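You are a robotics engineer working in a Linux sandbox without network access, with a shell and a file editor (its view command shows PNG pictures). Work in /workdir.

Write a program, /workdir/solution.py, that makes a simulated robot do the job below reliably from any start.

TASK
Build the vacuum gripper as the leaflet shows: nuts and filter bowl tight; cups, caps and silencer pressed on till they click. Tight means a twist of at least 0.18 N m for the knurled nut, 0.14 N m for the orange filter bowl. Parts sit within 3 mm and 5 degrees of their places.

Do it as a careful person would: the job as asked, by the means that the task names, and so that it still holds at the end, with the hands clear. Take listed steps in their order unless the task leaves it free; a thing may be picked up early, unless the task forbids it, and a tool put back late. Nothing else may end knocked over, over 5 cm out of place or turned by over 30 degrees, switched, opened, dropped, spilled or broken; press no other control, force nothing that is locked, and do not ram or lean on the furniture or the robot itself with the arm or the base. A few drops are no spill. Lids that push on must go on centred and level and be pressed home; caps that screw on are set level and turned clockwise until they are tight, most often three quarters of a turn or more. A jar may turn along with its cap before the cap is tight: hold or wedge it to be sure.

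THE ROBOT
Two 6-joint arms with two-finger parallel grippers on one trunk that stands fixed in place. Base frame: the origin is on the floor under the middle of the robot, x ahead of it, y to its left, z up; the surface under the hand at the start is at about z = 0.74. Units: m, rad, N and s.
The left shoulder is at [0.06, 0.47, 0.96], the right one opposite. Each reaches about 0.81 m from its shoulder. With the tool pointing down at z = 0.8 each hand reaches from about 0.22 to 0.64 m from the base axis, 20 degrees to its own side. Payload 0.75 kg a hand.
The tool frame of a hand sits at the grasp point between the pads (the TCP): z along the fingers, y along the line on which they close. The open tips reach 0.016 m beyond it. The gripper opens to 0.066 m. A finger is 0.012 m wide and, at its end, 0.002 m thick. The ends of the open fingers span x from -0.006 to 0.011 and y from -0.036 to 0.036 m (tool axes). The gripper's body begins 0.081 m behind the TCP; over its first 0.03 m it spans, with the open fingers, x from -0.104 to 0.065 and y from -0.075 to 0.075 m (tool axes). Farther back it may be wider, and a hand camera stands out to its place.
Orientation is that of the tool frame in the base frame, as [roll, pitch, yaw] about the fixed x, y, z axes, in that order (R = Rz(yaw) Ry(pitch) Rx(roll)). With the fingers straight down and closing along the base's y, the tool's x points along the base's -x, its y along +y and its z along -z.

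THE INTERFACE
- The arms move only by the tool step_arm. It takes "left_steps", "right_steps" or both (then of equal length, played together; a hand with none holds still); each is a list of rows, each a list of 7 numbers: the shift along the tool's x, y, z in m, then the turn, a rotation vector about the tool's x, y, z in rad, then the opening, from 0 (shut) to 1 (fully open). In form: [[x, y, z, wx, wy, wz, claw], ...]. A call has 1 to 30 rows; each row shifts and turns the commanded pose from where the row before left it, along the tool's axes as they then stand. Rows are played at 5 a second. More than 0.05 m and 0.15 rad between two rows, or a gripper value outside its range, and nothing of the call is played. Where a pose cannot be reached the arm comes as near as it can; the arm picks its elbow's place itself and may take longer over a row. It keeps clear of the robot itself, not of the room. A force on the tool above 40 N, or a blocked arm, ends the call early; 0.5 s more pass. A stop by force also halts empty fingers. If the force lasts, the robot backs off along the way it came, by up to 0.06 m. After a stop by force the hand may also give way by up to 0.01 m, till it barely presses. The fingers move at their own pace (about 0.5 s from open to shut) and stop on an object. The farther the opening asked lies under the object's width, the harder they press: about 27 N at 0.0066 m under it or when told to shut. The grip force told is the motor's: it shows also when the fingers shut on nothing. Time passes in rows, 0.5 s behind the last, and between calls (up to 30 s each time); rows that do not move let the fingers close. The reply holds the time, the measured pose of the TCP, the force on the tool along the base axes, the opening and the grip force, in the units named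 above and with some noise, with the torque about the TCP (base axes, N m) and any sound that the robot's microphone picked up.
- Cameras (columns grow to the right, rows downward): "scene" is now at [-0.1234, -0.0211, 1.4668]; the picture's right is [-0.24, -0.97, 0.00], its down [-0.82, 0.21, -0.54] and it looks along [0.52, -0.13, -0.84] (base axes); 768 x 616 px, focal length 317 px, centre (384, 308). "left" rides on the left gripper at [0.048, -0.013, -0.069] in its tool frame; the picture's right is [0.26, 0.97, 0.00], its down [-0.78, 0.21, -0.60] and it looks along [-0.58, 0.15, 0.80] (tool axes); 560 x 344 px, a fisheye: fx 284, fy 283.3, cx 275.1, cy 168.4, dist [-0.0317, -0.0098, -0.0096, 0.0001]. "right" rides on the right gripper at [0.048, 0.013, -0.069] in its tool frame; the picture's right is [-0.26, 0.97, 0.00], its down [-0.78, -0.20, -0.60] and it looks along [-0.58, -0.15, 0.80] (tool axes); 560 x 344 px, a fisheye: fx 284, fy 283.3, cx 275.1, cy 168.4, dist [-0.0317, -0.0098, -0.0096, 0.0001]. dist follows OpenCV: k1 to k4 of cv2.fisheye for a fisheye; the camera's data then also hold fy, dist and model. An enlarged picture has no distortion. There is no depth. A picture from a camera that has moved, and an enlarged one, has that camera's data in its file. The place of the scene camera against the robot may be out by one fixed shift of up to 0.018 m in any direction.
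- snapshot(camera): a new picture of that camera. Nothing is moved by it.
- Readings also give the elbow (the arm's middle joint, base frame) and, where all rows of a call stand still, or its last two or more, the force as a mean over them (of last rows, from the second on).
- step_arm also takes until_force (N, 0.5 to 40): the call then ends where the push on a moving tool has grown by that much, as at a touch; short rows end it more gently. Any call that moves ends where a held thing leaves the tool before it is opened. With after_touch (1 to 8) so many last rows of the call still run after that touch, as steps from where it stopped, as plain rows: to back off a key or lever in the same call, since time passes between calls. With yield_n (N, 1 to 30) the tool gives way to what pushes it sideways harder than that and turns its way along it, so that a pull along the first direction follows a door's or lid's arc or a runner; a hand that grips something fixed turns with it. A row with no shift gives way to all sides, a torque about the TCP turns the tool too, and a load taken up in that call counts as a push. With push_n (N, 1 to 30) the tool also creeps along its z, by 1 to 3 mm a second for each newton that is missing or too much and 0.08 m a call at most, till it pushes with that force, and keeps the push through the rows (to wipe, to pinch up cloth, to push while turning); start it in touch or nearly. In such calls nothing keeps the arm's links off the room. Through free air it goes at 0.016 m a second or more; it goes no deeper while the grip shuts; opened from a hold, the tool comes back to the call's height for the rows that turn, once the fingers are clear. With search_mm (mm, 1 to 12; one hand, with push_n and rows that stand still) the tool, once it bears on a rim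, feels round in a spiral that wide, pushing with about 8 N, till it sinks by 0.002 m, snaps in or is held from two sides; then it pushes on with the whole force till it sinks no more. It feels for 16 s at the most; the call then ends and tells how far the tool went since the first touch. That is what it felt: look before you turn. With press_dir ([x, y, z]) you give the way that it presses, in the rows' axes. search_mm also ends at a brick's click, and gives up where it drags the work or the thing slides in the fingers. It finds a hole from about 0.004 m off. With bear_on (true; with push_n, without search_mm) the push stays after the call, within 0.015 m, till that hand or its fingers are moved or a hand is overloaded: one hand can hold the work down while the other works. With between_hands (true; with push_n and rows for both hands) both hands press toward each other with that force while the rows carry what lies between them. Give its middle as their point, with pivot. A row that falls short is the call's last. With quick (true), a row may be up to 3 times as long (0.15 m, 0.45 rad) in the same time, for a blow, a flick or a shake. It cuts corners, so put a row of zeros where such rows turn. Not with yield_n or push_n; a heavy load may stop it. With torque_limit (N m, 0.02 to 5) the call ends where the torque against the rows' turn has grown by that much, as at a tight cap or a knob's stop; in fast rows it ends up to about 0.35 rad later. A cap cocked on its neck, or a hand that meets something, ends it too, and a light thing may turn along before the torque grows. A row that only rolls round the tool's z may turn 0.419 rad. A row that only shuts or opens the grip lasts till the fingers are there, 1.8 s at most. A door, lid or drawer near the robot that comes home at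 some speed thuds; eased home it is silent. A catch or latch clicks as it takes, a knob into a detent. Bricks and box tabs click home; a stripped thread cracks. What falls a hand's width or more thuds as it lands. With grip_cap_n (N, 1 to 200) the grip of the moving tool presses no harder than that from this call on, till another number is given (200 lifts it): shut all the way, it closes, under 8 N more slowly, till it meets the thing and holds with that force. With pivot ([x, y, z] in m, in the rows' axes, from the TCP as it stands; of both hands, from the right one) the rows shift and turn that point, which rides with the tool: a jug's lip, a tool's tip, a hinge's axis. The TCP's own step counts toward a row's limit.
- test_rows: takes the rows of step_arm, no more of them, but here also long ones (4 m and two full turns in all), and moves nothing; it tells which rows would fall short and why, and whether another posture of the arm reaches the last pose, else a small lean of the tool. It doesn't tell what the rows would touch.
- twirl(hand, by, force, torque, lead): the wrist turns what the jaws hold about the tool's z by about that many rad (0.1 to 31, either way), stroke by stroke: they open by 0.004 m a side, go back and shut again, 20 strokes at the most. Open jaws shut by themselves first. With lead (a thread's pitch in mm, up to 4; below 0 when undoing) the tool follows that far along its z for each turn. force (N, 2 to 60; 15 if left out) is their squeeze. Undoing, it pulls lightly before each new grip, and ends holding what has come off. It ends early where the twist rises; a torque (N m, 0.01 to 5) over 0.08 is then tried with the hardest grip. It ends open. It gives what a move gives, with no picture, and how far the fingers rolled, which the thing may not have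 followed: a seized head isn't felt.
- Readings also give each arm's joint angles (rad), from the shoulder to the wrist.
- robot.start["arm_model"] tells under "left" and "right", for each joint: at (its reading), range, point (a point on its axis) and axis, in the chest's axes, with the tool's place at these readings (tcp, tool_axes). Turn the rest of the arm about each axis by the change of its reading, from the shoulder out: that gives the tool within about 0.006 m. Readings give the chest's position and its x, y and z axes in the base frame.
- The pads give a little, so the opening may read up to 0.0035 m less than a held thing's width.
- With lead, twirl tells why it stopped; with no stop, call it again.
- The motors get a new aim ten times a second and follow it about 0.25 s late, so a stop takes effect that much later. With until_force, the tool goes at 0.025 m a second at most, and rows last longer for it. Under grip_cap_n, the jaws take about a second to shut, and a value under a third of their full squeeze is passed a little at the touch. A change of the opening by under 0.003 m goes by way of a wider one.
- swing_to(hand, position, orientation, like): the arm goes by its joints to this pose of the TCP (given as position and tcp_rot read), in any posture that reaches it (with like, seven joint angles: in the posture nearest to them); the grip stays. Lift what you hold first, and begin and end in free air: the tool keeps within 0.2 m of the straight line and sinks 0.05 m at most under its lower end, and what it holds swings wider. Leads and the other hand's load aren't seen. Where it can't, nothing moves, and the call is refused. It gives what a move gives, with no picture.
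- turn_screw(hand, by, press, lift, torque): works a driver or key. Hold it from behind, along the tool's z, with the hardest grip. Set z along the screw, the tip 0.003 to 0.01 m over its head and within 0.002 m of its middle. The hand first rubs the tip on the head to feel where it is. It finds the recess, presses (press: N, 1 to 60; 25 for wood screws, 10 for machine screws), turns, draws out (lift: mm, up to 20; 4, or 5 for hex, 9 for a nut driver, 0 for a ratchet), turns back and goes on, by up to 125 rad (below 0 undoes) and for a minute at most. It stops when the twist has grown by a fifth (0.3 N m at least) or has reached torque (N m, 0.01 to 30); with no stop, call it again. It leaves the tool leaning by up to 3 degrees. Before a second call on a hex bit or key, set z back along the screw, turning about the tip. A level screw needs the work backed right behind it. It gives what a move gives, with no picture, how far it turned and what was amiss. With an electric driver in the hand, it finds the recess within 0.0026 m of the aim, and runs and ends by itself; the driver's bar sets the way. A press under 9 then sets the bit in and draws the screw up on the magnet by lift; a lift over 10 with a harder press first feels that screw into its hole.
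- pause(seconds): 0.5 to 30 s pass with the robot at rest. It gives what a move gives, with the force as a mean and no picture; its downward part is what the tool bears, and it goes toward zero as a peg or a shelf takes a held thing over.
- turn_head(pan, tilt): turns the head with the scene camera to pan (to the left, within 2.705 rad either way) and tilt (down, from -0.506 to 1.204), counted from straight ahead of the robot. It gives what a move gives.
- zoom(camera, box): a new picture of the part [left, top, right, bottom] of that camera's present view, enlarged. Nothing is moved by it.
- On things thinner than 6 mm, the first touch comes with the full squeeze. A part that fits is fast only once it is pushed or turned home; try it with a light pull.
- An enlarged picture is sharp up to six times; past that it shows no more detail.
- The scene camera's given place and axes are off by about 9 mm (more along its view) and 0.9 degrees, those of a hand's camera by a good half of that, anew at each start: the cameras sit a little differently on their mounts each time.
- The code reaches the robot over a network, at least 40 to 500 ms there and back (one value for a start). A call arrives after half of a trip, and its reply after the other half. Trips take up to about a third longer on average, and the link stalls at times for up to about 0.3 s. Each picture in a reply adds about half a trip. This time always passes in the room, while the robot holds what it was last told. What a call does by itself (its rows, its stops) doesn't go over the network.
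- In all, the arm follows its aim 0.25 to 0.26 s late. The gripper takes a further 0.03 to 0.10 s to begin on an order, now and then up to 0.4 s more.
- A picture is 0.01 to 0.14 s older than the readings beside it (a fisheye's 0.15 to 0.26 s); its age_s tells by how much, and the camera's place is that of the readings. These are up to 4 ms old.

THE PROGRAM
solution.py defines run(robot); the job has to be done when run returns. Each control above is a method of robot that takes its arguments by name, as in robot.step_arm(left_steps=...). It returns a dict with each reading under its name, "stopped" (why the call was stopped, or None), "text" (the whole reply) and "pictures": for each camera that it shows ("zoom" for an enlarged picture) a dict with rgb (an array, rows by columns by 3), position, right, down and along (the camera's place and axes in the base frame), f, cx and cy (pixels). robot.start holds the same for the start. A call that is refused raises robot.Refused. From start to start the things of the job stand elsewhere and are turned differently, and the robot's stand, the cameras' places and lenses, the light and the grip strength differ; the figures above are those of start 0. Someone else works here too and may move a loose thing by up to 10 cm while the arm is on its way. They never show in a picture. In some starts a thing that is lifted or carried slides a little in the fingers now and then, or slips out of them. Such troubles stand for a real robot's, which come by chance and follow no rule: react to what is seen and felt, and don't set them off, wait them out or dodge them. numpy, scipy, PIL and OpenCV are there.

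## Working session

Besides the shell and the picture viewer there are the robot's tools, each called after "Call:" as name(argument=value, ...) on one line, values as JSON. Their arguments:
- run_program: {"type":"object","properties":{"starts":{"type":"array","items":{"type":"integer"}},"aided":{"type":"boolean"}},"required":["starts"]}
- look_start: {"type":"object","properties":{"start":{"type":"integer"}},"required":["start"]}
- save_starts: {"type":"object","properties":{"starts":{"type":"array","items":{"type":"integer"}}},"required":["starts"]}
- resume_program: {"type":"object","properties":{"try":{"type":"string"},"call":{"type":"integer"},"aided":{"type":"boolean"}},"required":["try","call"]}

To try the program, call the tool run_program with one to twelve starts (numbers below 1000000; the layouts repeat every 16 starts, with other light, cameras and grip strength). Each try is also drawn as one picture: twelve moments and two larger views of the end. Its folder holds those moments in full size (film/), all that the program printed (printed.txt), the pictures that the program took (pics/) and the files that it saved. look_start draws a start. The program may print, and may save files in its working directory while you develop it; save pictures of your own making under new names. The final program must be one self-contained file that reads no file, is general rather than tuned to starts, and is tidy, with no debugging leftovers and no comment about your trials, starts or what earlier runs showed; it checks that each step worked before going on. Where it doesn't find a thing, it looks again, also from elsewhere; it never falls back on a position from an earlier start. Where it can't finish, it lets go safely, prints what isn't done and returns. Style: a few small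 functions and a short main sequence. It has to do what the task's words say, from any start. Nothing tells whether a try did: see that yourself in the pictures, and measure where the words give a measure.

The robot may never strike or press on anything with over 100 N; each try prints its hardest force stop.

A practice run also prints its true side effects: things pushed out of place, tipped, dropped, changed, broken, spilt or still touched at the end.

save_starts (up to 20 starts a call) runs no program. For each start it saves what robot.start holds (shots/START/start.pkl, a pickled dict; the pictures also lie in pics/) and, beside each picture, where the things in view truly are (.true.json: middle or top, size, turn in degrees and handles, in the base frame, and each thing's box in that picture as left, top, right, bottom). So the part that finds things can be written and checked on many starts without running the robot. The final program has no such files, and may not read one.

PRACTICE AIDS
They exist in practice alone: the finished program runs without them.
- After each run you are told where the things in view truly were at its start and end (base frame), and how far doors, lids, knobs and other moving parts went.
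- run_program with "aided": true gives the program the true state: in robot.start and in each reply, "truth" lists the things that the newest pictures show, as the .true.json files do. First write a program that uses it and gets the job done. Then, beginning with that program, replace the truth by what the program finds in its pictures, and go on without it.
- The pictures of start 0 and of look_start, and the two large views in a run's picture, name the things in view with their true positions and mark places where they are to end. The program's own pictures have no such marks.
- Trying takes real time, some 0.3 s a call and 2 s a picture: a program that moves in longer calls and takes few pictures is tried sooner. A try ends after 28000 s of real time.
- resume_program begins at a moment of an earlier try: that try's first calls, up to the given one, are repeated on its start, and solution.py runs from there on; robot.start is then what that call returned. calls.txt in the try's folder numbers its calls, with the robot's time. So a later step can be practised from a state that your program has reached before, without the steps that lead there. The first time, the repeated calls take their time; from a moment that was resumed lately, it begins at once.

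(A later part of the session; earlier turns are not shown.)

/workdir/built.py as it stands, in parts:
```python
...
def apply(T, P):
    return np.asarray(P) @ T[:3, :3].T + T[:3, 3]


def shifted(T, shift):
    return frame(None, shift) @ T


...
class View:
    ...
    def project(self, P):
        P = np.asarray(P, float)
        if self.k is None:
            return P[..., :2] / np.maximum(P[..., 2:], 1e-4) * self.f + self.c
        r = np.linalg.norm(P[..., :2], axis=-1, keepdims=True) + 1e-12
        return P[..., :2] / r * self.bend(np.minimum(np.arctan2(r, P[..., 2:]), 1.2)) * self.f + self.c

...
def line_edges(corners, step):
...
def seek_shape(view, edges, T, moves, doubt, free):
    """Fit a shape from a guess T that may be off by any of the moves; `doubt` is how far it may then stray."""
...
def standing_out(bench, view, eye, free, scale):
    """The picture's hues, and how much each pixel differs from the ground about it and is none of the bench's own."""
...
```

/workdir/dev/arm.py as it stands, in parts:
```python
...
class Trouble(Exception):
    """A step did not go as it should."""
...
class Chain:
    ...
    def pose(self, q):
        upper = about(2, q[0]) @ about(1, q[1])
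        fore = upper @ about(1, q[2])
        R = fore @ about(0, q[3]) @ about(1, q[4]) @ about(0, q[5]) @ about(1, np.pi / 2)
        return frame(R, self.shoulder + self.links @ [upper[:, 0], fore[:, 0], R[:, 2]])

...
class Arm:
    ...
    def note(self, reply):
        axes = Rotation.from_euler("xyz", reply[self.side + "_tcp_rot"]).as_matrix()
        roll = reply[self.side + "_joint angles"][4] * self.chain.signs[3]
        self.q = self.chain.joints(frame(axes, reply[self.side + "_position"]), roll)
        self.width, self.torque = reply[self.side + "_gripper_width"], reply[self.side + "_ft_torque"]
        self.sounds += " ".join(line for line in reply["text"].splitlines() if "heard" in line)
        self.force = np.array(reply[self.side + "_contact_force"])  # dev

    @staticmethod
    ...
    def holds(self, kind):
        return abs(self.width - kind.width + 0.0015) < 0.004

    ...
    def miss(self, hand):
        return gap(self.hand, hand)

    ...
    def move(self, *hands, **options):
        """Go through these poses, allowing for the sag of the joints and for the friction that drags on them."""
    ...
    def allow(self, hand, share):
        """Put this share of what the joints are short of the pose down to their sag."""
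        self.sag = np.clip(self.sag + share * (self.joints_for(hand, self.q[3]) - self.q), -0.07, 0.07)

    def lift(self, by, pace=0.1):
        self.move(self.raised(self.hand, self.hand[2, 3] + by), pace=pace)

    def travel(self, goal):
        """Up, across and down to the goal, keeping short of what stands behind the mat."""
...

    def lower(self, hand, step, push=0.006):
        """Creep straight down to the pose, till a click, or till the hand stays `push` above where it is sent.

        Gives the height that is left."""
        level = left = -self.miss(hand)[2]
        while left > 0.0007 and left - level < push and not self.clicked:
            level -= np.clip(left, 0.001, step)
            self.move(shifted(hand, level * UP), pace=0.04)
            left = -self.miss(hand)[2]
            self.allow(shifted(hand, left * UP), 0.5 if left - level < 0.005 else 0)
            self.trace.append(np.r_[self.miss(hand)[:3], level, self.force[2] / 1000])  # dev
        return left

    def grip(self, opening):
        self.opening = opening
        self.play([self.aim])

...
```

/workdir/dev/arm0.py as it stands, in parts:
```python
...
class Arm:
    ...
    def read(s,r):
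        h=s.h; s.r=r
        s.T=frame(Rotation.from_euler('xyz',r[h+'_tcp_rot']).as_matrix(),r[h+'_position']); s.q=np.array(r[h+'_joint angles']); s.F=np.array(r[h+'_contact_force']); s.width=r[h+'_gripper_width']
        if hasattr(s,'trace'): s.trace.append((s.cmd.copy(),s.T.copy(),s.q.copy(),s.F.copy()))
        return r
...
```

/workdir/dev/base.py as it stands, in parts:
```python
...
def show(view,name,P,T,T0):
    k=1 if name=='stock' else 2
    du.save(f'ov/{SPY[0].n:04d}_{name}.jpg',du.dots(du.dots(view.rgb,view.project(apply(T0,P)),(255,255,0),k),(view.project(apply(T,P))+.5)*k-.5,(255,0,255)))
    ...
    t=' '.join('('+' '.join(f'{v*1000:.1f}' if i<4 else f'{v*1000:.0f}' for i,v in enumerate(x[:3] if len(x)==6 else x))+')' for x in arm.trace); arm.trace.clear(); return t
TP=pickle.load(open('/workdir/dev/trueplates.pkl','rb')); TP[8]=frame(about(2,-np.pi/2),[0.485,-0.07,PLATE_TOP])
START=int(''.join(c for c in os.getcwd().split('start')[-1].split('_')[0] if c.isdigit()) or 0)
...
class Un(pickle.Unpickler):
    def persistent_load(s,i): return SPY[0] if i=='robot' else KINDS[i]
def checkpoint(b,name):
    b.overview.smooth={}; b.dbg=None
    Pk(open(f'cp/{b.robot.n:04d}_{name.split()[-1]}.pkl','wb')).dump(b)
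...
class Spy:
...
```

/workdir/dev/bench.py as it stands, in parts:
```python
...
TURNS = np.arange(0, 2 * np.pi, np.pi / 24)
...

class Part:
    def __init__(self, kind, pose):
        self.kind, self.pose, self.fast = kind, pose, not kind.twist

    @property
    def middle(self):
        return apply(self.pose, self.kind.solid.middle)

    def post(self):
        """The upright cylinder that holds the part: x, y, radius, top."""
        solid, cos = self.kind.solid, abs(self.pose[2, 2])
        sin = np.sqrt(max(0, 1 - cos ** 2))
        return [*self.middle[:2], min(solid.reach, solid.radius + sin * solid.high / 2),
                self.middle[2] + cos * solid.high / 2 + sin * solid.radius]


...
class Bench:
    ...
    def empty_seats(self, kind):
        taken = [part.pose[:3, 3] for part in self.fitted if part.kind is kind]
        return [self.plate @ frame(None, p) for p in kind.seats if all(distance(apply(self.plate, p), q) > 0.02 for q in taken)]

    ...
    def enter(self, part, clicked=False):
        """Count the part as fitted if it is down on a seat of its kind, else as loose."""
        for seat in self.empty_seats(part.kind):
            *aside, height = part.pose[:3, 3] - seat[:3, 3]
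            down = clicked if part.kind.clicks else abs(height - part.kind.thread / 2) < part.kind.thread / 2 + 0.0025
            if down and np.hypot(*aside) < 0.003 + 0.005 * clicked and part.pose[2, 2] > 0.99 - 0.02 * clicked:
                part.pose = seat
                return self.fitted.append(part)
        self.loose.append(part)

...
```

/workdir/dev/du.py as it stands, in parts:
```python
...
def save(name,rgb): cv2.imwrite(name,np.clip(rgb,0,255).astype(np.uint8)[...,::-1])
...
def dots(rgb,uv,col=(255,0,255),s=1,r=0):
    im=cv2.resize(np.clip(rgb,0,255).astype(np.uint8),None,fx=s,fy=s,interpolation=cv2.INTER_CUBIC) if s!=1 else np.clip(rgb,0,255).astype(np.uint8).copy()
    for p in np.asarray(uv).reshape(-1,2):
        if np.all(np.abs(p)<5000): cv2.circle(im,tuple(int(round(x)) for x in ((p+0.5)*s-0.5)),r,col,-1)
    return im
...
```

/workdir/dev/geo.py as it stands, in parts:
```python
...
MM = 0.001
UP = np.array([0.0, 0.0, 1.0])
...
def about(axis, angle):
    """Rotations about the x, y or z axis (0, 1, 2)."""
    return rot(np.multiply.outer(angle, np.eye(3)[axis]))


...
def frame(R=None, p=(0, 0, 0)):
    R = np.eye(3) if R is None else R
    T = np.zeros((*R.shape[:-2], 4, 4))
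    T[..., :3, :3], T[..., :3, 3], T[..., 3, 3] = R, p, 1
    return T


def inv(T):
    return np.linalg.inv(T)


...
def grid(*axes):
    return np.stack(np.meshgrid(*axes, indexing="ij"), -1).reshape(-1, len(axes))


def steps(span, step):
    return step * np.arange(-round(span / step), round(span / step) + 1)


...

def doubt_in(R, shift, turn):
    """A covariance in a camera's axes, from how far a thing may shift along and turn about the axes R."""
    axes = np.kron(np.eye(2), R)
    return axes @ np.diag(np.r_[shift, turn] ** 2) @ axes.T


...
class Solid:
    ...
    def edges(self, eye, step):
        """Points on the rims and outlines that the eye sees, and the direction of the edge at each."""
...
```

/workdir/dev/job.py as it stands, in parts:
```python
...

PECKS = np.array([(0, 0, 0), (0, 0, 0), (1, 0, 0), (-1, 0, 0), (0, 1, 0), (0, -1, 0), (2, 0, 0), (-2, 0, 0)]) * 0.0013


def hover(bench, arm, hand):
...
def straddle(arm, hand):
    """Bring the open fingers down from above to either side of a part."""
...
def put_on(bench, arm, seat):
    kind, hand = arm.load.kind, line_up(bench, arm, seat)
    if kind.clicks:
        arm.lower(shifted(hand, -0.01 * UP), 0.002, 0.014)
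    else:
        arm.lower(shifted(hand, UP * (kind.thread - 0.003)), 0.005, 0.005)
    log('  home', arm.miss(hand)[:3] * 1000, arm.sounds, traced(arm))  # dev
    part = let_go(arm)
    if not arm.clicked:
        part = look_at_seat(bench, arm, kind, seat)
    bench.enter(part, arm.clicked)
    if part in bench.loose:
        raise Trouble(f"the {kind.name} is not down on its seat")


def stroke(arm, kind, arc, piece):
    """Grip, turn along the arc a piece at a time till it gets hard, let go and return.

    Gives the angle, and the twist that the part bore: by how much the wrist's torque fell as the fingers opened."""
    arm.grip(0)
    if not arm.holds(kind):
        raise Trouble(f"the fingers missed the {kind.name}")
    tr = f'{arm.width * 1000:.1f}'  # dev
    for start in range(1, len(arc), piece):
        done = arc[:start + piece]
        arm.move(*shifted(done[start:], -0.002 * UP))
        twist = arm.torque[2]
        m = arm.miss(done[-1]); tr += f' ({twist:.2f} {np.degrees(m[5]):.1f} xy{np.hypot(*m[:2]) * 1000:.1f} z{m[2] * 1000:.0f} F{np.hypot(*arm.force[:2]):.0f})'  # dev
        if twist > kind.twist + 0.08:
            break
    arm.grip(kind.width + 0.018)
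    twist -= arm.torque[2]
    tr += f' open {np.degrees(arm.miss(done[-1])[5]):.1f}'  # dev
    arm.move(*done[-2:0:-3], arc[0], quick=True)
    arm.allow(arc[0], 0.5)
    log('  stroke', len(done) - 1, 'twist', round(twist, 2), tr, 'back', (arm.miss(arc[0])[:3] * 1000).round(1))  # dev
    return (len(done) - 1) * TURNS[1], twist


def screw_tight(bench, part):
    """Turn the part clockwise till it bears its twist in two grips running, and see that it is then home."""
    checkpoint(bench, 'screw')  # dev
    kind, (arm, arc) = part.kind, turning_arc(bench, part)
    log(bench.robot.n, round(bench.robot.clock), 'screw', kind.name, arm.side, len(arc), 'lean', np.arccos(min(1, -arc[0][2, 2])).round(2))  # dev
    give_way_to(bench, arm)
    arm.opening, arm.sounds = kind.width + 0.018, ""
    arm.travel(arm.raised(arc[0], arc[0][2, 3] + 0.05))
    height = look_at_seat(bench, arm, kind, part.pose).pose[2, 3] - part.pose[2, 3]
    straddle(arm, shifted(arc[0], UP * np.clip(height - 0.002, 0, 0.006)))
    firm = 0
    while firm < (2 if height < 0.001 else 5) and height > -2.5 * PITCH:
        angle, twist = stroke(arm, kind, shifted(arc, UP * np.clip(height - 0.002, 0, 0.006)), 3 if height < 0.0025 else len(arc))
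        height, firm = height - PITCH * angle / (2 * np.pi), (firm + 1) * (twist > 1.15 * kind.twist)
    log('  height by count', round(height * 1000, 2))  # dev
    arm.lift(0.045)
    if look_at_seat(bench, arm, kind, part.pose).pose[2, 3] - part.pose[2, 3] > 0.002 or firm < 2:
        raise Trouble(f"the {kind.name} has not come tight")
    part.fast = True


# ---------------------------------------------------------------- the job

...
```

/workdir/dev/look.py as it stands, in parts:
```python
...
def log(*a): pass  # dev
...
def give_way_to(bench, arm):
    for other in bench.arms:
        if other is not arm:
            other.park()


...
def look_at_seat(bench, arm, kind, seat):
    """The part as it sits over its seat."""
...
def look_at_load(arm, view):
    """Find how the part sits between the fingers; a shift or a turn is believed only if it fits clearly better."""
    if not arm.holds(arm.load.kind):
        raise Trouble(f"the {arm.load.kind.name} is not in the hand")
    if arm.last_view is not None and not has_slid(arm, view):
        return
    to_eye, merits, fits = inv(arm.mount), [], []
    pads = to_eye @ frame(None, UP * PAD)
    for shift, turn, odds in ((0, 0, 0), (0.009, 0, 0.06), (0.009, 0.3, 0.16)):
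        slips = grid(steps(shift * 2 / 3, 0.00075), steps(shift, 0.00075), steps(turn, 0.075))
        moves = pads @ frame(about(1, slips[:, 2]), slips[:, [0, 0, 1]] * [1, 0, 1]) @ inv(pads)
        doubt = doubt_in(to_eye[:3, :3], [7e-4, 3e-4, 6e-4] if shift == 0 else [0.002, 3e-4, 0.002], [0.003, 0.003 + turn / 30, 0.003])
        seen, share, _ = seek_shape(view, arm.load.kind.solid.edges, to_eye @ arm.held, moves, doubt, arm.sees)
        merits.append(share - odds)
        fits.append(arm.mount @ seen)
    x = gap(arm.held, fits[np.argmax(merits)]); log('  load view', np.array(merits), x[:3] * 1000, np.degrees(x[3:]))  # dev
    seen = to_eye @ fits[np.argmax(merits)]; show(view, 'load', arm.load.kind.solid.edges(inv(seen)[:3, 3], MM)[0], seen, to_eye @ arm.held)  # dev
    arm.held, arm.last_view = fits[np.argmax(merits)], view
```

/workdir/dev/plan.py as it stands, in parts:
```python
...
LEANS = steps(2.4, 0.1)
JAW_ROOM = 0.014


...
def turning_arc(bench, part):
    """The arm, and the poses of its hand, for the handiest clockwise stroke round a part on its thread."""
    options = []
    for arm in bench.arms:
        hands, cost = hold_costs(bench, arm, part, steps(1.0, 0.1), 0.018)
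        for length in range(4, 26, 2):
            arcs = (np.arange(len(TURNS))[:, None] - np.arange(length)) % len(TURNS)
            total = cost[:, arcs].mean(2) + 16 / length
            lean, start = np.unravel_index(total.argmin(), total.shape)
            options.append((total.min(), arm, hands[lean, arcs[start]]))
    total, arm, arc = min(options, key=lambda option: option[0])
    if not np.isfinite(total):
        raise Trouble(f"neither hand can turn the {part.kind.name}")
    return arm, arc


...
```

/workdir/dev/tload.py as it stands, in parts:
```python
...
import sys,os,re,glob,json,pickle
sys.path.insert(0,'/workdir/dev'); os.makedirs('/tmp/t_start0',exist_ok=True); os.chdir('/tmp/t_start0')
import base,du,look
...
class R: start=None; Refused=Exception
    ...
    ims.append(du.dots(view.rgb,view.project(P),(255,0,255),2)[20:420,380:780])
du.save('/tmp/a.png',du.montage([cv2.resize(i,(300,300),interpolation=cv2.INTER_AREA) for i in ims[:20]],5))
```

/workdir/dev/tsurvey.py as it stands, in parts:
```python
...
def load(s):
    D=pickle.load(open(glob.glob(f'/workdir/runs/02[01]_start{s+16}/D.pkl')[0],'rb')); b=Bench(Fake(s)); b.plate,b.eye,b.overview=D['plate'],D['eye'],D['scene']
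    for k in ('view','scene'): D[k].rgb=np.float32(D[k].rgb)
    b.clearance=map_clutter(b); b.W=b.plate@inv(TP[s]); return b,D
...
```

```bash
cd /workdir; python3 - <<'EOF'
import re
def sub(f,a,b):
    s=open('/workdir/dev/'+f).read(); assert s.count(a)==1,(f,a,s.count(a)); open('/workdir/dev/'+f,'w').write(s.replace(a,b))
sub('geo.py','''def doubt_in(R, shift, turn):
    """A covariance in a camera's axes, from how far a thing may shift along and turn about the axes R."""
    axes = np.kron(np.eye(2), R)
''','''def doubt_in(R, shift, turn, pivot=(0, 0, 0)):
    """A covariance in a camera's axes, from how far a thing may shift along and turn about the axes R through its pivot."""
    axes = np.kron(np.eye(2), R)
    axes[:3, 3:] = np.cross(pivot, R.T).T
''')
sub('look.py','''    to_eye, merits, fits = inv(arm.mount), [], []
    pads = to_eye @ frame(None, UP * PAD)
    for shift, turn, odds in ((0, 0, 0), (0.009, 0, 0.06), (0.009, 0.3, 0.16)):
        slips = grid(steps(shift * 2 / 3, 0.00075), steps(shift, 0.00075), steps(turn, 0.075))
        moves = pads @ frame(about(1, slips[:, 2]), slips[:, [0, 0, 1]] * [1, 0, 1]) @ inv(pads)
        doubt = doubt_in(to_eye[:3, :3], [7e-4, 3e-4, 6e-4] if shift == 0 else [0.002, 3e-4, 0.002], [0.003, 0.003 + turn / 30, 0.003])
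        seen, share, _ = seek_shape(view, arm.load.kind.solid.edges, to_eye @ arm.held, moves, doubt, arm.sees)
''','''    guess, pads, merits, fits = inv(arm.mount) @ arm.held, inv(arm.mount) @ frame(None, UP * PAD), [], []
    wobble = float(__import__('os').environ.get('WOB',0.05)) if arm.load.kind is CUP else 0.003
    for shift, turn, odds in ((0, 0, 0), (0.009, 0, 0.15), (0.009, 0.3, 0.25)):
        slips = grid(steps(shift * 2 / 3, 0.00075), steps(shift, 0.00075), steps(turn, 0.075))
        moves = pads @ frame(about(1, slips[:, 2]), slips[:, [0, 0, 1]] * [1, 0, 1]) @ inv(pads)
        doubt = doubt_in(pads[:3, :3], [7e-4 + shift / 7, 3e-4, 6e-4 + shift / 7], [wobble, wobble + turn / 30, 0.003],
                         pads[:3, 3] - guess[:3, 3])
        seen, share, _ = seek_shape(view, arm.load.kind.solid.edges, guess, moves, doubt, arm.sees)
''')
sub('look.py',"seen = to_eye @ fits[np.argmax(merits)]; show(view, 'load', arm.load.kind.solid.edges(inv(seen)[:3, 3], MM)[0], seen, to_eye @ arm.held)","seen = inv(arm.mount) @ fits[np.argmax(merits)]; show(view, 'load', arm.load.kind.solid.edges(inv(seen)[:3, 3], MM)[0], seen, guess)")
sub('base.py',"def checkpoint(b,name):","View.__getstate__=lambda s:{**s.__dict__,'smooth':{},'rgb':np.uint8(np.clip(s.rgb,0,255))}\nView.__setstate__=lambda s,d:s.__dict__.update(d,rgb=np.float32(d['rgb']))\ndef checkpoint(b,name):")
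EOF
python3 dev/tload.py 023 cup; WOB=0.02 python3 dev/tload.py 023 cup
```

```text
023_start0 1205 -0.1 [ 0.2 -0.2 11.1] [0.86 0.71 0.55] [-0.09 -0.6   0.32] [ 0.94 -0.1  -0.  ] |  [ 0.97 -1.32  0.22] tilt 0 yaw -165.0
023_start0 1238 -0.4 [ 0.2  1.  10.2] [0.89 0.74 0.64] [ 0.29 -0.34 -0.23] [0.3  0.68 0.  ] |  [ 1.77 -2.26 -0.57] tilt 0 yaw 77.0
023_start0 1269 0.0 [-0.2 -0.1 11.2] [0.59 0.44 0.28] [-0.05 -0.39  0.19] [0.53 0.23 0.  ] |  [ 0.56 -2.14  0.69] tilt 0 yaw -180.0
023_start0 1296 -0.2 [ 0.3 -0.2 10.3] [0.74 0.6  0.5 ] [ 0.52 -0.62  0.36] [ 1.05  1.49 -0.  ] |  [ 0.77 -1.39  0.14] tilt 1 yaw 112.0
023_start1 1440 0.4 [-2.5  0.3  9.5] [0.58 0.44 0.34] [-0.55  0.2   0.35] [-0.81 -0.38  0.  ] |  [ 0.53 -1.91 -0.83] tilt 0 yaw -9.0
023_start1 1482 -0.5 [0.3 0.3 8.4] [0.81 0.66 0.56] [0.81 0.44 0.09] [-0.5   0.01 -0.  ] |  [ 0.34 -2.45 -0.26] tilt 1 yaw -166.0
023_start1 1518 -0.1 [ 0.6  1.5 11.3] [0.87 0.71 0.61] [ 0.1   2.33 -0.33] [-5.45 -0.1  -0.  ] |  [-0.88 -2.46 -1.24] tilt 6 yaw -99.0
023_start1 1629 -0.6 [ 0.  -0.2 10.9] [0.87 0.72 0.62] [-0.17 -0.38 -0.06] [ 0.61 -0.91  0.  ] |  [ 1.41 -2.6   0.12] tilt 0 yaw -68.0
023_start1 1657 -0.2 [0.  0.  9.9] [0.85 0.69 0.59] [ 0.53 -0.44 -0.11] [0.7  0.76 0.  ] |  [ 1.36 -2.87 -0.49] tilt 1 yaw -101.0
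023_start10 1100 -0.1 [ 0.7  0.  11. ] [0.82 0.67 0.56] [ 0.13 -0.47 -0.03] [ 0.44  0.22 -0.  ] |  [ 0.76 -1.18  0.31] tilt 0 yaw -46.0
023_start10 1142 -0.5 [-0.5  0.2 10.6] [0.85 0.7  0.6 ] [ 0.01 -0.15  0.11] [-0.31  0.13 -0.  ] |  [ 0.07 -0.69  0.28] tilt 1 yaw 117.0
023_start10 1176 0.0 [-1.8 -0.3 10.1] [0.82 0.68 0.55] [ 0.21 -0.5   0.38] [ 0.51 -0.14  0.  ] |  [ 0.49 -1.12 -0.77] tilt 0 yaw -68.0
023_start10 1205 -0.3 [ 0.9  0.1 10. ] [0.91 0.76 0.66] [ 0.06 -0.26  0.32] [ 0.01  1.38 -0.  ] |  [ 0.55 -1.31 -0.59] tilt 0 yaw 79.0
023_start3 1177 0.2 [-0.6  0.9  9.3] [0.63 0.48 0.37] [ 0.34 -0.39 -0.16] [ 0.24  0.25 -0.  ] |  [-0.34 -0.15 -0.64] tilt 0 yaw 161.0
023_start3 1211 0.5 [1.4 0.8 9.8] [0.5  0.37 0.28] [-0.96  0.18  0.63] [-0.64 -0.64  0.  ] |  [ 0.91 -0.77 -0.24] tilt 1 yaw 173.0
023_start3 1244 0.0 [-1.2  0.2 12. ] [0.88 0.72 0.52] [-0.13 -0.18  0.2 ] [-0.02 -0.54  0.  ] |  [0.56 0.07 0.12] tilt 2 yaw -110.0
023_start3 1271 -0.5 [-1.2 -0.4 10.2] [0.85 0.71 0.6 ] [-0.12 -0.4   0.14] [0.42 0.23 0.  ] |  [ 0.51 -1.23 -0.33] tilt 1 yaw -93.0
023_start0 1205 -0.1 [ 0.2 -0.2 11.1] [0.86 0.72 0.55] [-0.07 -0.42  0.3 ] [ 0.44 -0.04  0.  ] |  [ 0.97 -1.32  0.22] tilt 0 yaw -165.0
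023_start0 1238 -0.4 [ 0.2  1.  10.2] [0.88 0.74 0.64] [ 0.08 -0.24 -0.25] [-0.    0.17  0.  ] |  [ 1.77 -2.26 -0.57] tilt 0 yaw 77.0
023_start0 1269 0.0 [-0.2 -0.1 11.2] [0.58 0.45 0.26] [-0.08 -0.3   0.21] [0.26 0.17 0.  ] |  [ 0.56 -2.14  0.69] tilt 0 yaw -180.0
023_start0 1296 -0.2 [ 0.3 -0.2 10.3] [0.74 0.6  0.51] [ 0.12 -0.37  0.41] [0.36 0.44 0.  ] |  [ 0.77 -1.39  0.14] tilt 1 yaw 112.0
023_start1 1440 0.4 [-2.5  0.3  9.5] [0.58 0.44 0.33] [-0.52  0.16  0.33] [-0.66 -0.3   0.01] |  [ 0.53 -1.91 -0.83] tilt 0 yaw -9.0
023_start1 1482 -0.5 [0.3 0.3 8.4] [0.81 0.66 0.56] [0.82 0.3  0.09] [-0.1   0.02 -0.  ] |  [ 0.34 -2.45 -0.26] tilt 1 yaw -166.0
023_start1 1518 -0.1 [ 0.6  1.5 11.3] [0.54 0.44 0.35] [ 0.09  0.65 -0.03] [-1.13 -0.02 -0.  ] |  [-0.88 -2.46 -1.24] tilt 6 yaw -99.0
023_start1 1629 -0.6 [ 0.  -0.2 10.9] [0.86 0.72 0.61] [-0.01 -0.24  0.09] [ 0.11 -0.29  0.  ] |  [ 1.41 -2.6   0.12] tilt 0 yaw -68.0
023_start1 1657 -0.2 [0.  0.  9.9] [0.85 0.7  0.6 ] [ 0.37 -0.35 -0.07] [0.41 0.4  0.  ] |  [ 1.36 -2.87 -0.49] tilt 1 yaw -101.0
023_start10 1100 -0.1 [ 0.7  0.  11. ] [0.82 0.66 0.57] [ 0.08 -0.37 -0.01] [ 0.19  0.12 -0.  ] |  [ 0.76 -1.18  0.31] tilt 0 yaw -46.0
023_start10 1142 -0.5 [-0.5  0.2 10.6] [0.85 0.7  0.6 ] [-0.04 -0.23  0.1 ] [-0.05  0.   -0.  ] |  [ 0.07 -0.69  0.28] tilt 1 yaw 117.0
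023_start10 1176 0.0 [-1.8 -0.3 10.1] [0.82 0.68 0.57] [ 0.22 -0.41  0.36] [ 0.27 -0.13  0.  ] |  [ 0.49 -1.12 -0.77] tilt 0 yaw -68.0
023_start10 1205 -0.3 [ 0.9  0.1 10. ] [0.91 0.76 0.66] [-0.23 -0.23  0.37] [-0.09  0.73 -0.  ] |  [ 0.55 -1.31 -0.59] tilt 0 yaw 79.0
023_start3 1177 0.2 [-0.6  0.9  9.3] [0.63 0.48 0.37] [ 0.3  -0.34 -0.13] [0.09 0.13 0.  ] |  [-0.34 -0.15 -0.64] tilt 0 yaw 161.0
023_start3 1211 0.5 [1.4 0.8 9.8] [0.5  0.43 0.33] [-0.88  0.12  0.54] [-0.26 -0.52  0.  ] |  [ 0.91 -0.77 -0.24] tilt 1 yaw 173.0
023_start3 1244 0.0 [-1.2  0.2 12. ] [0.85 0.71 0.56] [ 0.03 -0.16  0.14] [-0.07 -0.14  0.  ] |  [0.56 0.07 0.12] tilt 2 yaw -110.0
023_start3 1271 -0.5 [-1.2 -0.4 10.2] [0.85 0.7  0.6 ] [-0.16 -0.34  0.1 ] [0.22 0.09 0.  ] |  [ 0.51 -1.23 -0.33] tilt 1 yaw -93.0
```

```bash
cd /workdir; cat > dev/ed.py <<'EOF'
def sub(f,a,b):
    s=open('/workdir/dev/'+f).read(); assert s.count(a)==1,(f,a,s.count(a)); open('/workdir/dev/'+f,'w').write(s.replace(a,b))
def between(f,a,b,new):
    s=open('/workdir/dev/'+f).read(); assert s.count(a)==1,(f,a); i=s.index(a); j=s.index(b,i); open('/workdir/dev/'+f,'w').write(s[:i]+new+s[j:])
EOF
python3 - <<'EOF'
import sys; sys.path.insert(0,'/workdir/dev')
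from ed import *
sub('look.py',"float(__import__('os').environ.get('WOB',0.05))","0.05")
sub('arm.py','''        self.width, self.torque = reply[self.side + "_gripper_width"], reply[self.side + "_ft_torque"]
''','''        self.width, self.force, self.torque = (reply[self.side + key] for key in ("_gripper_width", "_contact_force", "_ft_torque"))
''')
sub('arm.py','''        self.force = np.array(reply[self.side + "_contact_force"])  # dev
''','')
sub('arm.py','''push=0.006):
        """Creep straight down to the pose, till a click, or till the hand stays `push` above where it is sent.
''','''push=0.005):
        """Creep straight down to the pose, till a click, or till something holds the hand `push` above where it is sent.
''')
sub('arm.py',"left - level < push and not self.clicked","left - level < push + 0.005 * (self.force[2] < 7) and not self.clicked")
sub('bench.py',"        self.kind, self.pose, self.fast = kind, pose, not kind.twist\n","        self.kind, self.pose, self.slack, self.fast = kind, pose, kind.thread, not kind.twist\n")
sub('bench.py','''class Part:
''','''class Part:
    """A part at its pose; `slack` is how far it has yet to be screwed down, and `fast` that it needs no more turning."""

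''')
sub('bench.py','''        for seat in self.empty_seats(part.kind):
            *aside, height = part.pose[:3, 3] - seat[:3, 3]
            down = clicked if part.kind.clicks else abs(height - part.kind.thread / 2) < part.kind.thread / 2 + 0.0025
''','''        kind, play = part.kind, 0.002 + 0.08 * part.kind.rim
        for seat in self.empty_seats(kind):
            *aside, height = part.pose[:3, 3] - seat[:3, 3]
            down = clicked if kind.clicks else -play < height < kind.thread + play
''')
between('job.py','def stroke(','# ---------------------------------------------------------------- the job','''def stroke(arm, kind, arc, limits, opening=0):
    """Grip, turn along the arc, let go and return. The turn goes in one piece for each limit, and ends where the
    wrist's torque is over that limit. Gives the torques."""
    arm.grip(opening)
    if opening == 0 and not arm.holds(kind):
        raise Trouble(f"the fingers missed the {kind.name}")
    tr = f'{arm.width * 1000:.1f}'  # dev
    torques = []
    for piece, limit in zip(np.array_split(np.arange(1, len(arc)), len(limits)), limits):
        arm.move(*shifted(arc[piece], -0.002 * UP))
        torques.append(arm.torque[2])
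        m = arm.miss(arc[piece[-1]]); tr += f' ({torques[-1]:.2f} {np.degrees(m[5]):.1f} xy{np.hypot(*m[:2]) * 1000:.1f} z{m[2] * 1000:.0f} F{np.hypot(*arm.force[:2]):.0f})'  # dev
        if torques[-1] > limit:
            break
    arm.grip(kind.width + TURNING_ROOM)
    arm.move(*arc[piece[-1] - 1:0:-3], arc[0], quick=True)
    arm.allow(arc[0], 0.5)
    log('  stroke', piece[-1], 'FIRM' if torques[-1] > limit else '', tr, 'back', (arm.miss(arc[0])[:3] * 1000).round(1))  # dev
    return np.array(torques)


def run_down(arm, part, arc):
    """Turn the part down its thread in long strokes, to just short of home."""
    straddle(arm, shifted(arc[0], UP * np.clip(part.slack - 0.002, 0, 0.006)))
    while (count := min(len(arc) - 1, int((part.slack - 0.0003) / LEAD))) > 2:
        raised = shifted(arc[:count + 1], UP * np.clip(part.slack - 0.002, 0, 0.006))
        part.slack -= count * LEAD
        stroke(arm, part.kind, raised, [np.inf])


def tighten(arm, part, arc):
    """Turn step by step till the part has borne its twist in three grips; a stroke with open fingers tells the friction."""
    friction = stroke(arm, part.kind, arc, np.full(len(arc) - 1, np.inf), arm.opening)
    limits, firm = friction + part.kind.twist + 0.02, 0
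    for _ in range(40):
        torques = stroke(arm, part.kind, arc, limits)
        part.slack -= len(torques) * LEAD
        firm += torques[-1] > limits[len(torques) - 1] and part.slack < 0.00015
        if firm == 3:
            return
    raise Trouble(f"the {part.kind.name} does not come tight")


def screw_on(bench, part):
    checkpoint(bench, 'screw')  # dev
    kind, (arm, arc) = part.kind, turning_arc(bench, part)
    log(bench.robot.n, round(bench.robot.clock), 'screw', kind.name, arm.side, len(arc), 'lean', np.arccos(min(1, -arc[0][2, 2])).round(2))  # dev
    give_way_to(bench, arm)
    arm.opening, arm.sounds = kind.width + TURNING_ROOM, ""
    arm.travel(arm.raised(arc[0], arc[0][2, 3] + 0.05))
    height = look_at_seat(bench, arm, kind, part.pose).pose[2, 3] - part.pose[2, 3]
    if abs(height - part.slack) > 0.0012:
        part.slack = height - 0.001
    run_down(arm, part, arc)
    tighten(arm, part, arc[:5])
    log('  height by count', round(part.slack * 1000, 2))  # dev
    arm.lift(0.045)
    if look_at_seat(bench, arm, kind, part.pose).pose[2, 3] - part.pose[2, 3] > 0.002:
        raise Trouble(f"the {kind.name} has stuck short of home")
    part.fast = True


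''')
sub('job.py',"screw_tight(bench, part)\n        seats","screw_on(bench, part)\n        seats")
sub('job.py',"(2, 0, 0), (-2, 0, 0)]) * 0.0013\n","(2, 0, 0), (-2, 0, 0)]) * 0.0013\nLEAD = PITCH / len(TURNS)\n")
sub('plan.py',"JAW_ROOM = 0.014\n","JAW_ROOM, TURNING_ROOM = 0.014, 0.018\n")
sub('plan.py',"steps(1.0, 0.1), 0.018)","steps(1.0, 0.1), TURNING_ROOM)")
sub('job.py',"(kind.thread - 0.003)), 0.005, 0.005)","(kind.thread - 0.003)), 0.005)")
EOF
grep -n "\.lower(" dev/job.py; ls runs/023_start1/cp | head; sed -n 28,75p runs/023_start1/log.txt | cut -c1-250 | grep -v "fitted\|plate view"; grep -h "seat view" runs/023_start*/log.txt | awk '{print}' | cut -c1-130 | grep -E "(25|16|4\.5|0\.5| 0\. ) *\]" | awk -F'err' '{print $2}' | head -0
```

```text
20:    left = arm.lower(shifted(hand, 0.001 * UP), 0.007)
69:    arm.lower(shifted(hand, -0.003 * UP), 0.004, 0.004)
116:        arm.lower(shifted(hand, UP * (kind.rim - 0.006)), 0.003)
128:        arm.lower(shifted(hand, -0.01 * UP), 0.002, 0.014)
130:        arm.lower(shifted(hand, UP * (kind.thread - 0.003)), 0.005)
0061_stock.pkl
0085_cartridge.pkl
0137_cartridge.pkl
0137_stock.pkl
0154_stock.pkl
0157_cartridge.pkl
0176_cartridge.pkl
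0176_stock.pkl
0191_cartridge.pkl
0191_stock.pkl
  part view 0.94 [-0.35  0.26  0.3 ] [-0.  0.  1.] [-0. -0.  1.] | true foot [-45.9  -91.93 -18.  ] err [-0.31 -0.37  0.26] tilt 0 yaw -59.0
  straddle (0.5 -3.0 3.0) (0.5 -0.4 1.6) (1.3 -0.3 -8.7 10.4 4) (-1.2 0.9 -4.2 3.4 3) (-0.2 -0.4 1.0 -0.8 3)
  width 0.0124 held [0.94 0.71 9.96]
  load view [0.84 0.69 0.58] [-0.23  0.21 -0.12] [0.01 0.01 0.01]
  moved 0.7
  load view [0.57 0.61 0.55] [-2.61  0.1   2.89] [ 0.01 -0.    0.01]
  over seat [-28.8   0.1  18.5] | true foot [-27.96   1.08  23.  ] err [-0.75 -1.   -4.47] tilt 0 yaw -103.0
  enter (0.4 -0.4 -13.0 13.5 4) (0.1 -0.5 -10.0 10.5 3) (0.4 -0.9 -5.8 7.5 3) (-0.6 -0.0 -3.2 4.5 4) (-0.2 0.2 -1.3 1.5 4) (-0.2 0.2 -1.1 0.2 4) (-0.4 0.4 -1.2 -0.9 5) (-0.6 0.3 -1.2 -2.1 8) (-0.6 0.3 -1.2 -3.3 8) (-0.5 0.2 -1.1 -4.4 10) (-0.5 0.3 -1
  home [-0.67  0.46 -2.67]  (-0.5 0.3 -5.8 0.9 10) (-0.7 0.5 -5.7 -4.1 13)
  seat view 0.84 [1.19 0.37 5.04] | true foot [-29.95  -0.92   2.  ] err [1.52 2.31 3.24] tilt 15 yaw -105.0
TROUBLE 126 the filter cartridge is not down on its seat 
  plate slid 0.83 [ 0.24 -0.2  -0.   -0.03 -0.03 -0.32]
stock 0 17 [('spacer', (0.54, 0.94), 0.07), ('filter cartridge', (0.39, 0.57), 0.06)]
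137 247 filter cartridge right -2.0 relay [91.22 40.2 ] [ 151.32 -121.1 ] 11.2
  part view 0.54 [ 5.57 -2.09  0.34] [-0.02  1.    0.06] [1.  0.  0.1] | true foot [-29.95  -0.92   2.  ] err [123.31  46.68  -6.73] tilt 15 yaw -105.0
141 271 filter cartridge right 1.5 relay [93.36 45.75] [ 151.32 -121.1 ] 36.0
  part view 0.42 [ 2.27 -1.86 -0.26] [1.  0.  0.1] [-0.04  0.99  0.1 ] | true foot [-29.95  -0.92   2.  ] err [125.19  48.93  -6.99] tilt 15 yaw -105.0
TROUBLE 144 the filter cartridge is not where it was 
  plate slid 0.83 [ 0.25 -0.2  -0.   -0.02 -0.04 -0.32]
stock 0 16 [('spacer', (0.54, 0.96), 0.07)]
  sweep 0.0 17
157 309 filter cartridge left -1.6 relay [-75.41 -60.58] [-136.4  -116.18] 10.1
  part view 0.59 [10.47 10.99  0.12] [1.   0.01 0.1 ] [0.   1.   0.08] | true foot [-29.95  -0.92   2.  ] err [-56.35 -49.09  -6.85] tilt 15 yaw -105.0
163 335 filter cartridge left -0.6 final [-86.3  -50.01] [-28.  -0.] 4.0
  part view 0.44 [-2.31 13.49  6.22] [0.   1.   0.08] [0. 0. 1.] | true foot [-29.95  -0.92   2.  ] err [-69.86 -51.27  -0.63] tilt 15 yaw -105.0
TROUBLE 166 the filter cartridge is not where it was 
  plate slid 0.83 [ 0.24 -0.2  -0.   -0.03 -0.03 -0.3 ]
stock 0 17 [('spacer', (0.54, 0.97), 0.07), ('filter cartridge', (0.42, 0.52), 0.04)]
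176 358 filter cartridge left -2.1 relay [-91.53  40.72] [-136.4  -116.18] 12.5
  part view 0.53 [ 8.68 -2.97  1.81] [ 0.   -1.    0.04] [-0.01 -0.99  0.16] | true foot [-29.95  -0.92   2.  ] err [-58.52  50.29  -5.54] tilt 15 yaw -105.0
TROUBLE 180 there is no hold on the filter cartridge 
  plate slid 0.83 [ 0.25 -0.2  -0.   -0.03 -0.03 -0.24]
stock 0 17 [('spacer', (0.54, 0.96), 0.07), ('filter cartridge', (0.42, 0.52), 0.05)]
191 397 filter cartridge left -2.1 relay [-91.5   40.69] [-136.4  -116.18] 12.5
  part view 0.52 [ 8.47 -3.14  1.97] [-0.   -1.    0.05] [-0.02 -0.99  0.17] | true foot [-29.95  -0.92   2.  ] err [-58.33  50.06  -5.34] tilt 15 yaw -105.0
TROUBLE 195 there is no hold on the filter cartridge 
  plate slid 0.82 [ 0.25 -0.2  -0.   -0.02 -0.02 -0.25]
stock 0 16 [('spacer', (0.54, 0.96), 0.07)]
  sweep 0.0 17
209 451 filter cartridge right -0.7 final [-31.49   0.41] [-28.  -0.] 26.4
  part view 0.89 [-1.23 -2.86  0.65] [-0.2   0.17  0.96] [-0.13  0.28  0.95] | true foot [-29.95  -0.92   2.  ] err [ 1.31  0.08 -0.09] tilt 15 yaw -105.0
  straddle (-1.3 0.2 2.2) (-0.4 0.9 -9.7 9.8 3) (-1.0 0.0 -4.8 2.8 4) (-0.3 -0.1 3.7 -2.0 3)
  width 0.0124 held [0.63 0.29 8.01]
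  load view [0.47 0.48 0.37] [ 0.22 -0.08  2.29] [-0.01  0.   -0.01]
  moved 0.13
```

```bash
cd /workdir; cat > /tmp/t1.py <<'EOF'
import sys,os
sys.path.insert(0,'/workdir/dev'); os.makedirs('/tmp/t_start0',exist_ok=True); os.chdir('/tmp/t_start0')
import base,du,look
from job import *
class R: start=None; Refused=Exception
base.SPY.append(base.Spy(R))
b,v=base.Un(open('/workdir/runs/023_start1/cp/0137_stock.pkl','rb')).load()
v.rgb=np.float32(v.rgb)
to=inv(b.eye)@b.plate
uv=v.project(apply(to,grid([-.15,.15],[-.11,.11],[0]))); lo,hi=uv.min(0).astype(int),uv.max(0).astype(int)
scale = v.f[0] * -b.eye[2, 2] / (b.eye[2, 3] - MAT_TOP)
seen,odd=standing_out(b,v,b.eye,ahead,scale)
P=np.vstack([line_edges(np.array([(sx*x,sy*y,z) for x,y in ((66,59),(66,68),(108.5,68),(108.5,26),(99,26))])*MM,0.002)[0] for sx in (1,-1) for sy in (1,-1) for z in (-18,-6)])
a=du.dots(v.rgb[lo[1]:hi[1],lo[0]:hi[0]],v.project(apply(to,P))-lo,(255,0,0),2)
o=cv2.resize(np.uint8(odd[lo[1]:hi[1],lo[0]:hi[0]]*255),None,fx=2,fy=2)[...,None].repeat(3,2)
du.save('/tmp/a.png',np.vstack([a,o])); print(a.shape)
EOF
python3 /tmp/t1.py
```

```text
(608, 1168, 3)
```

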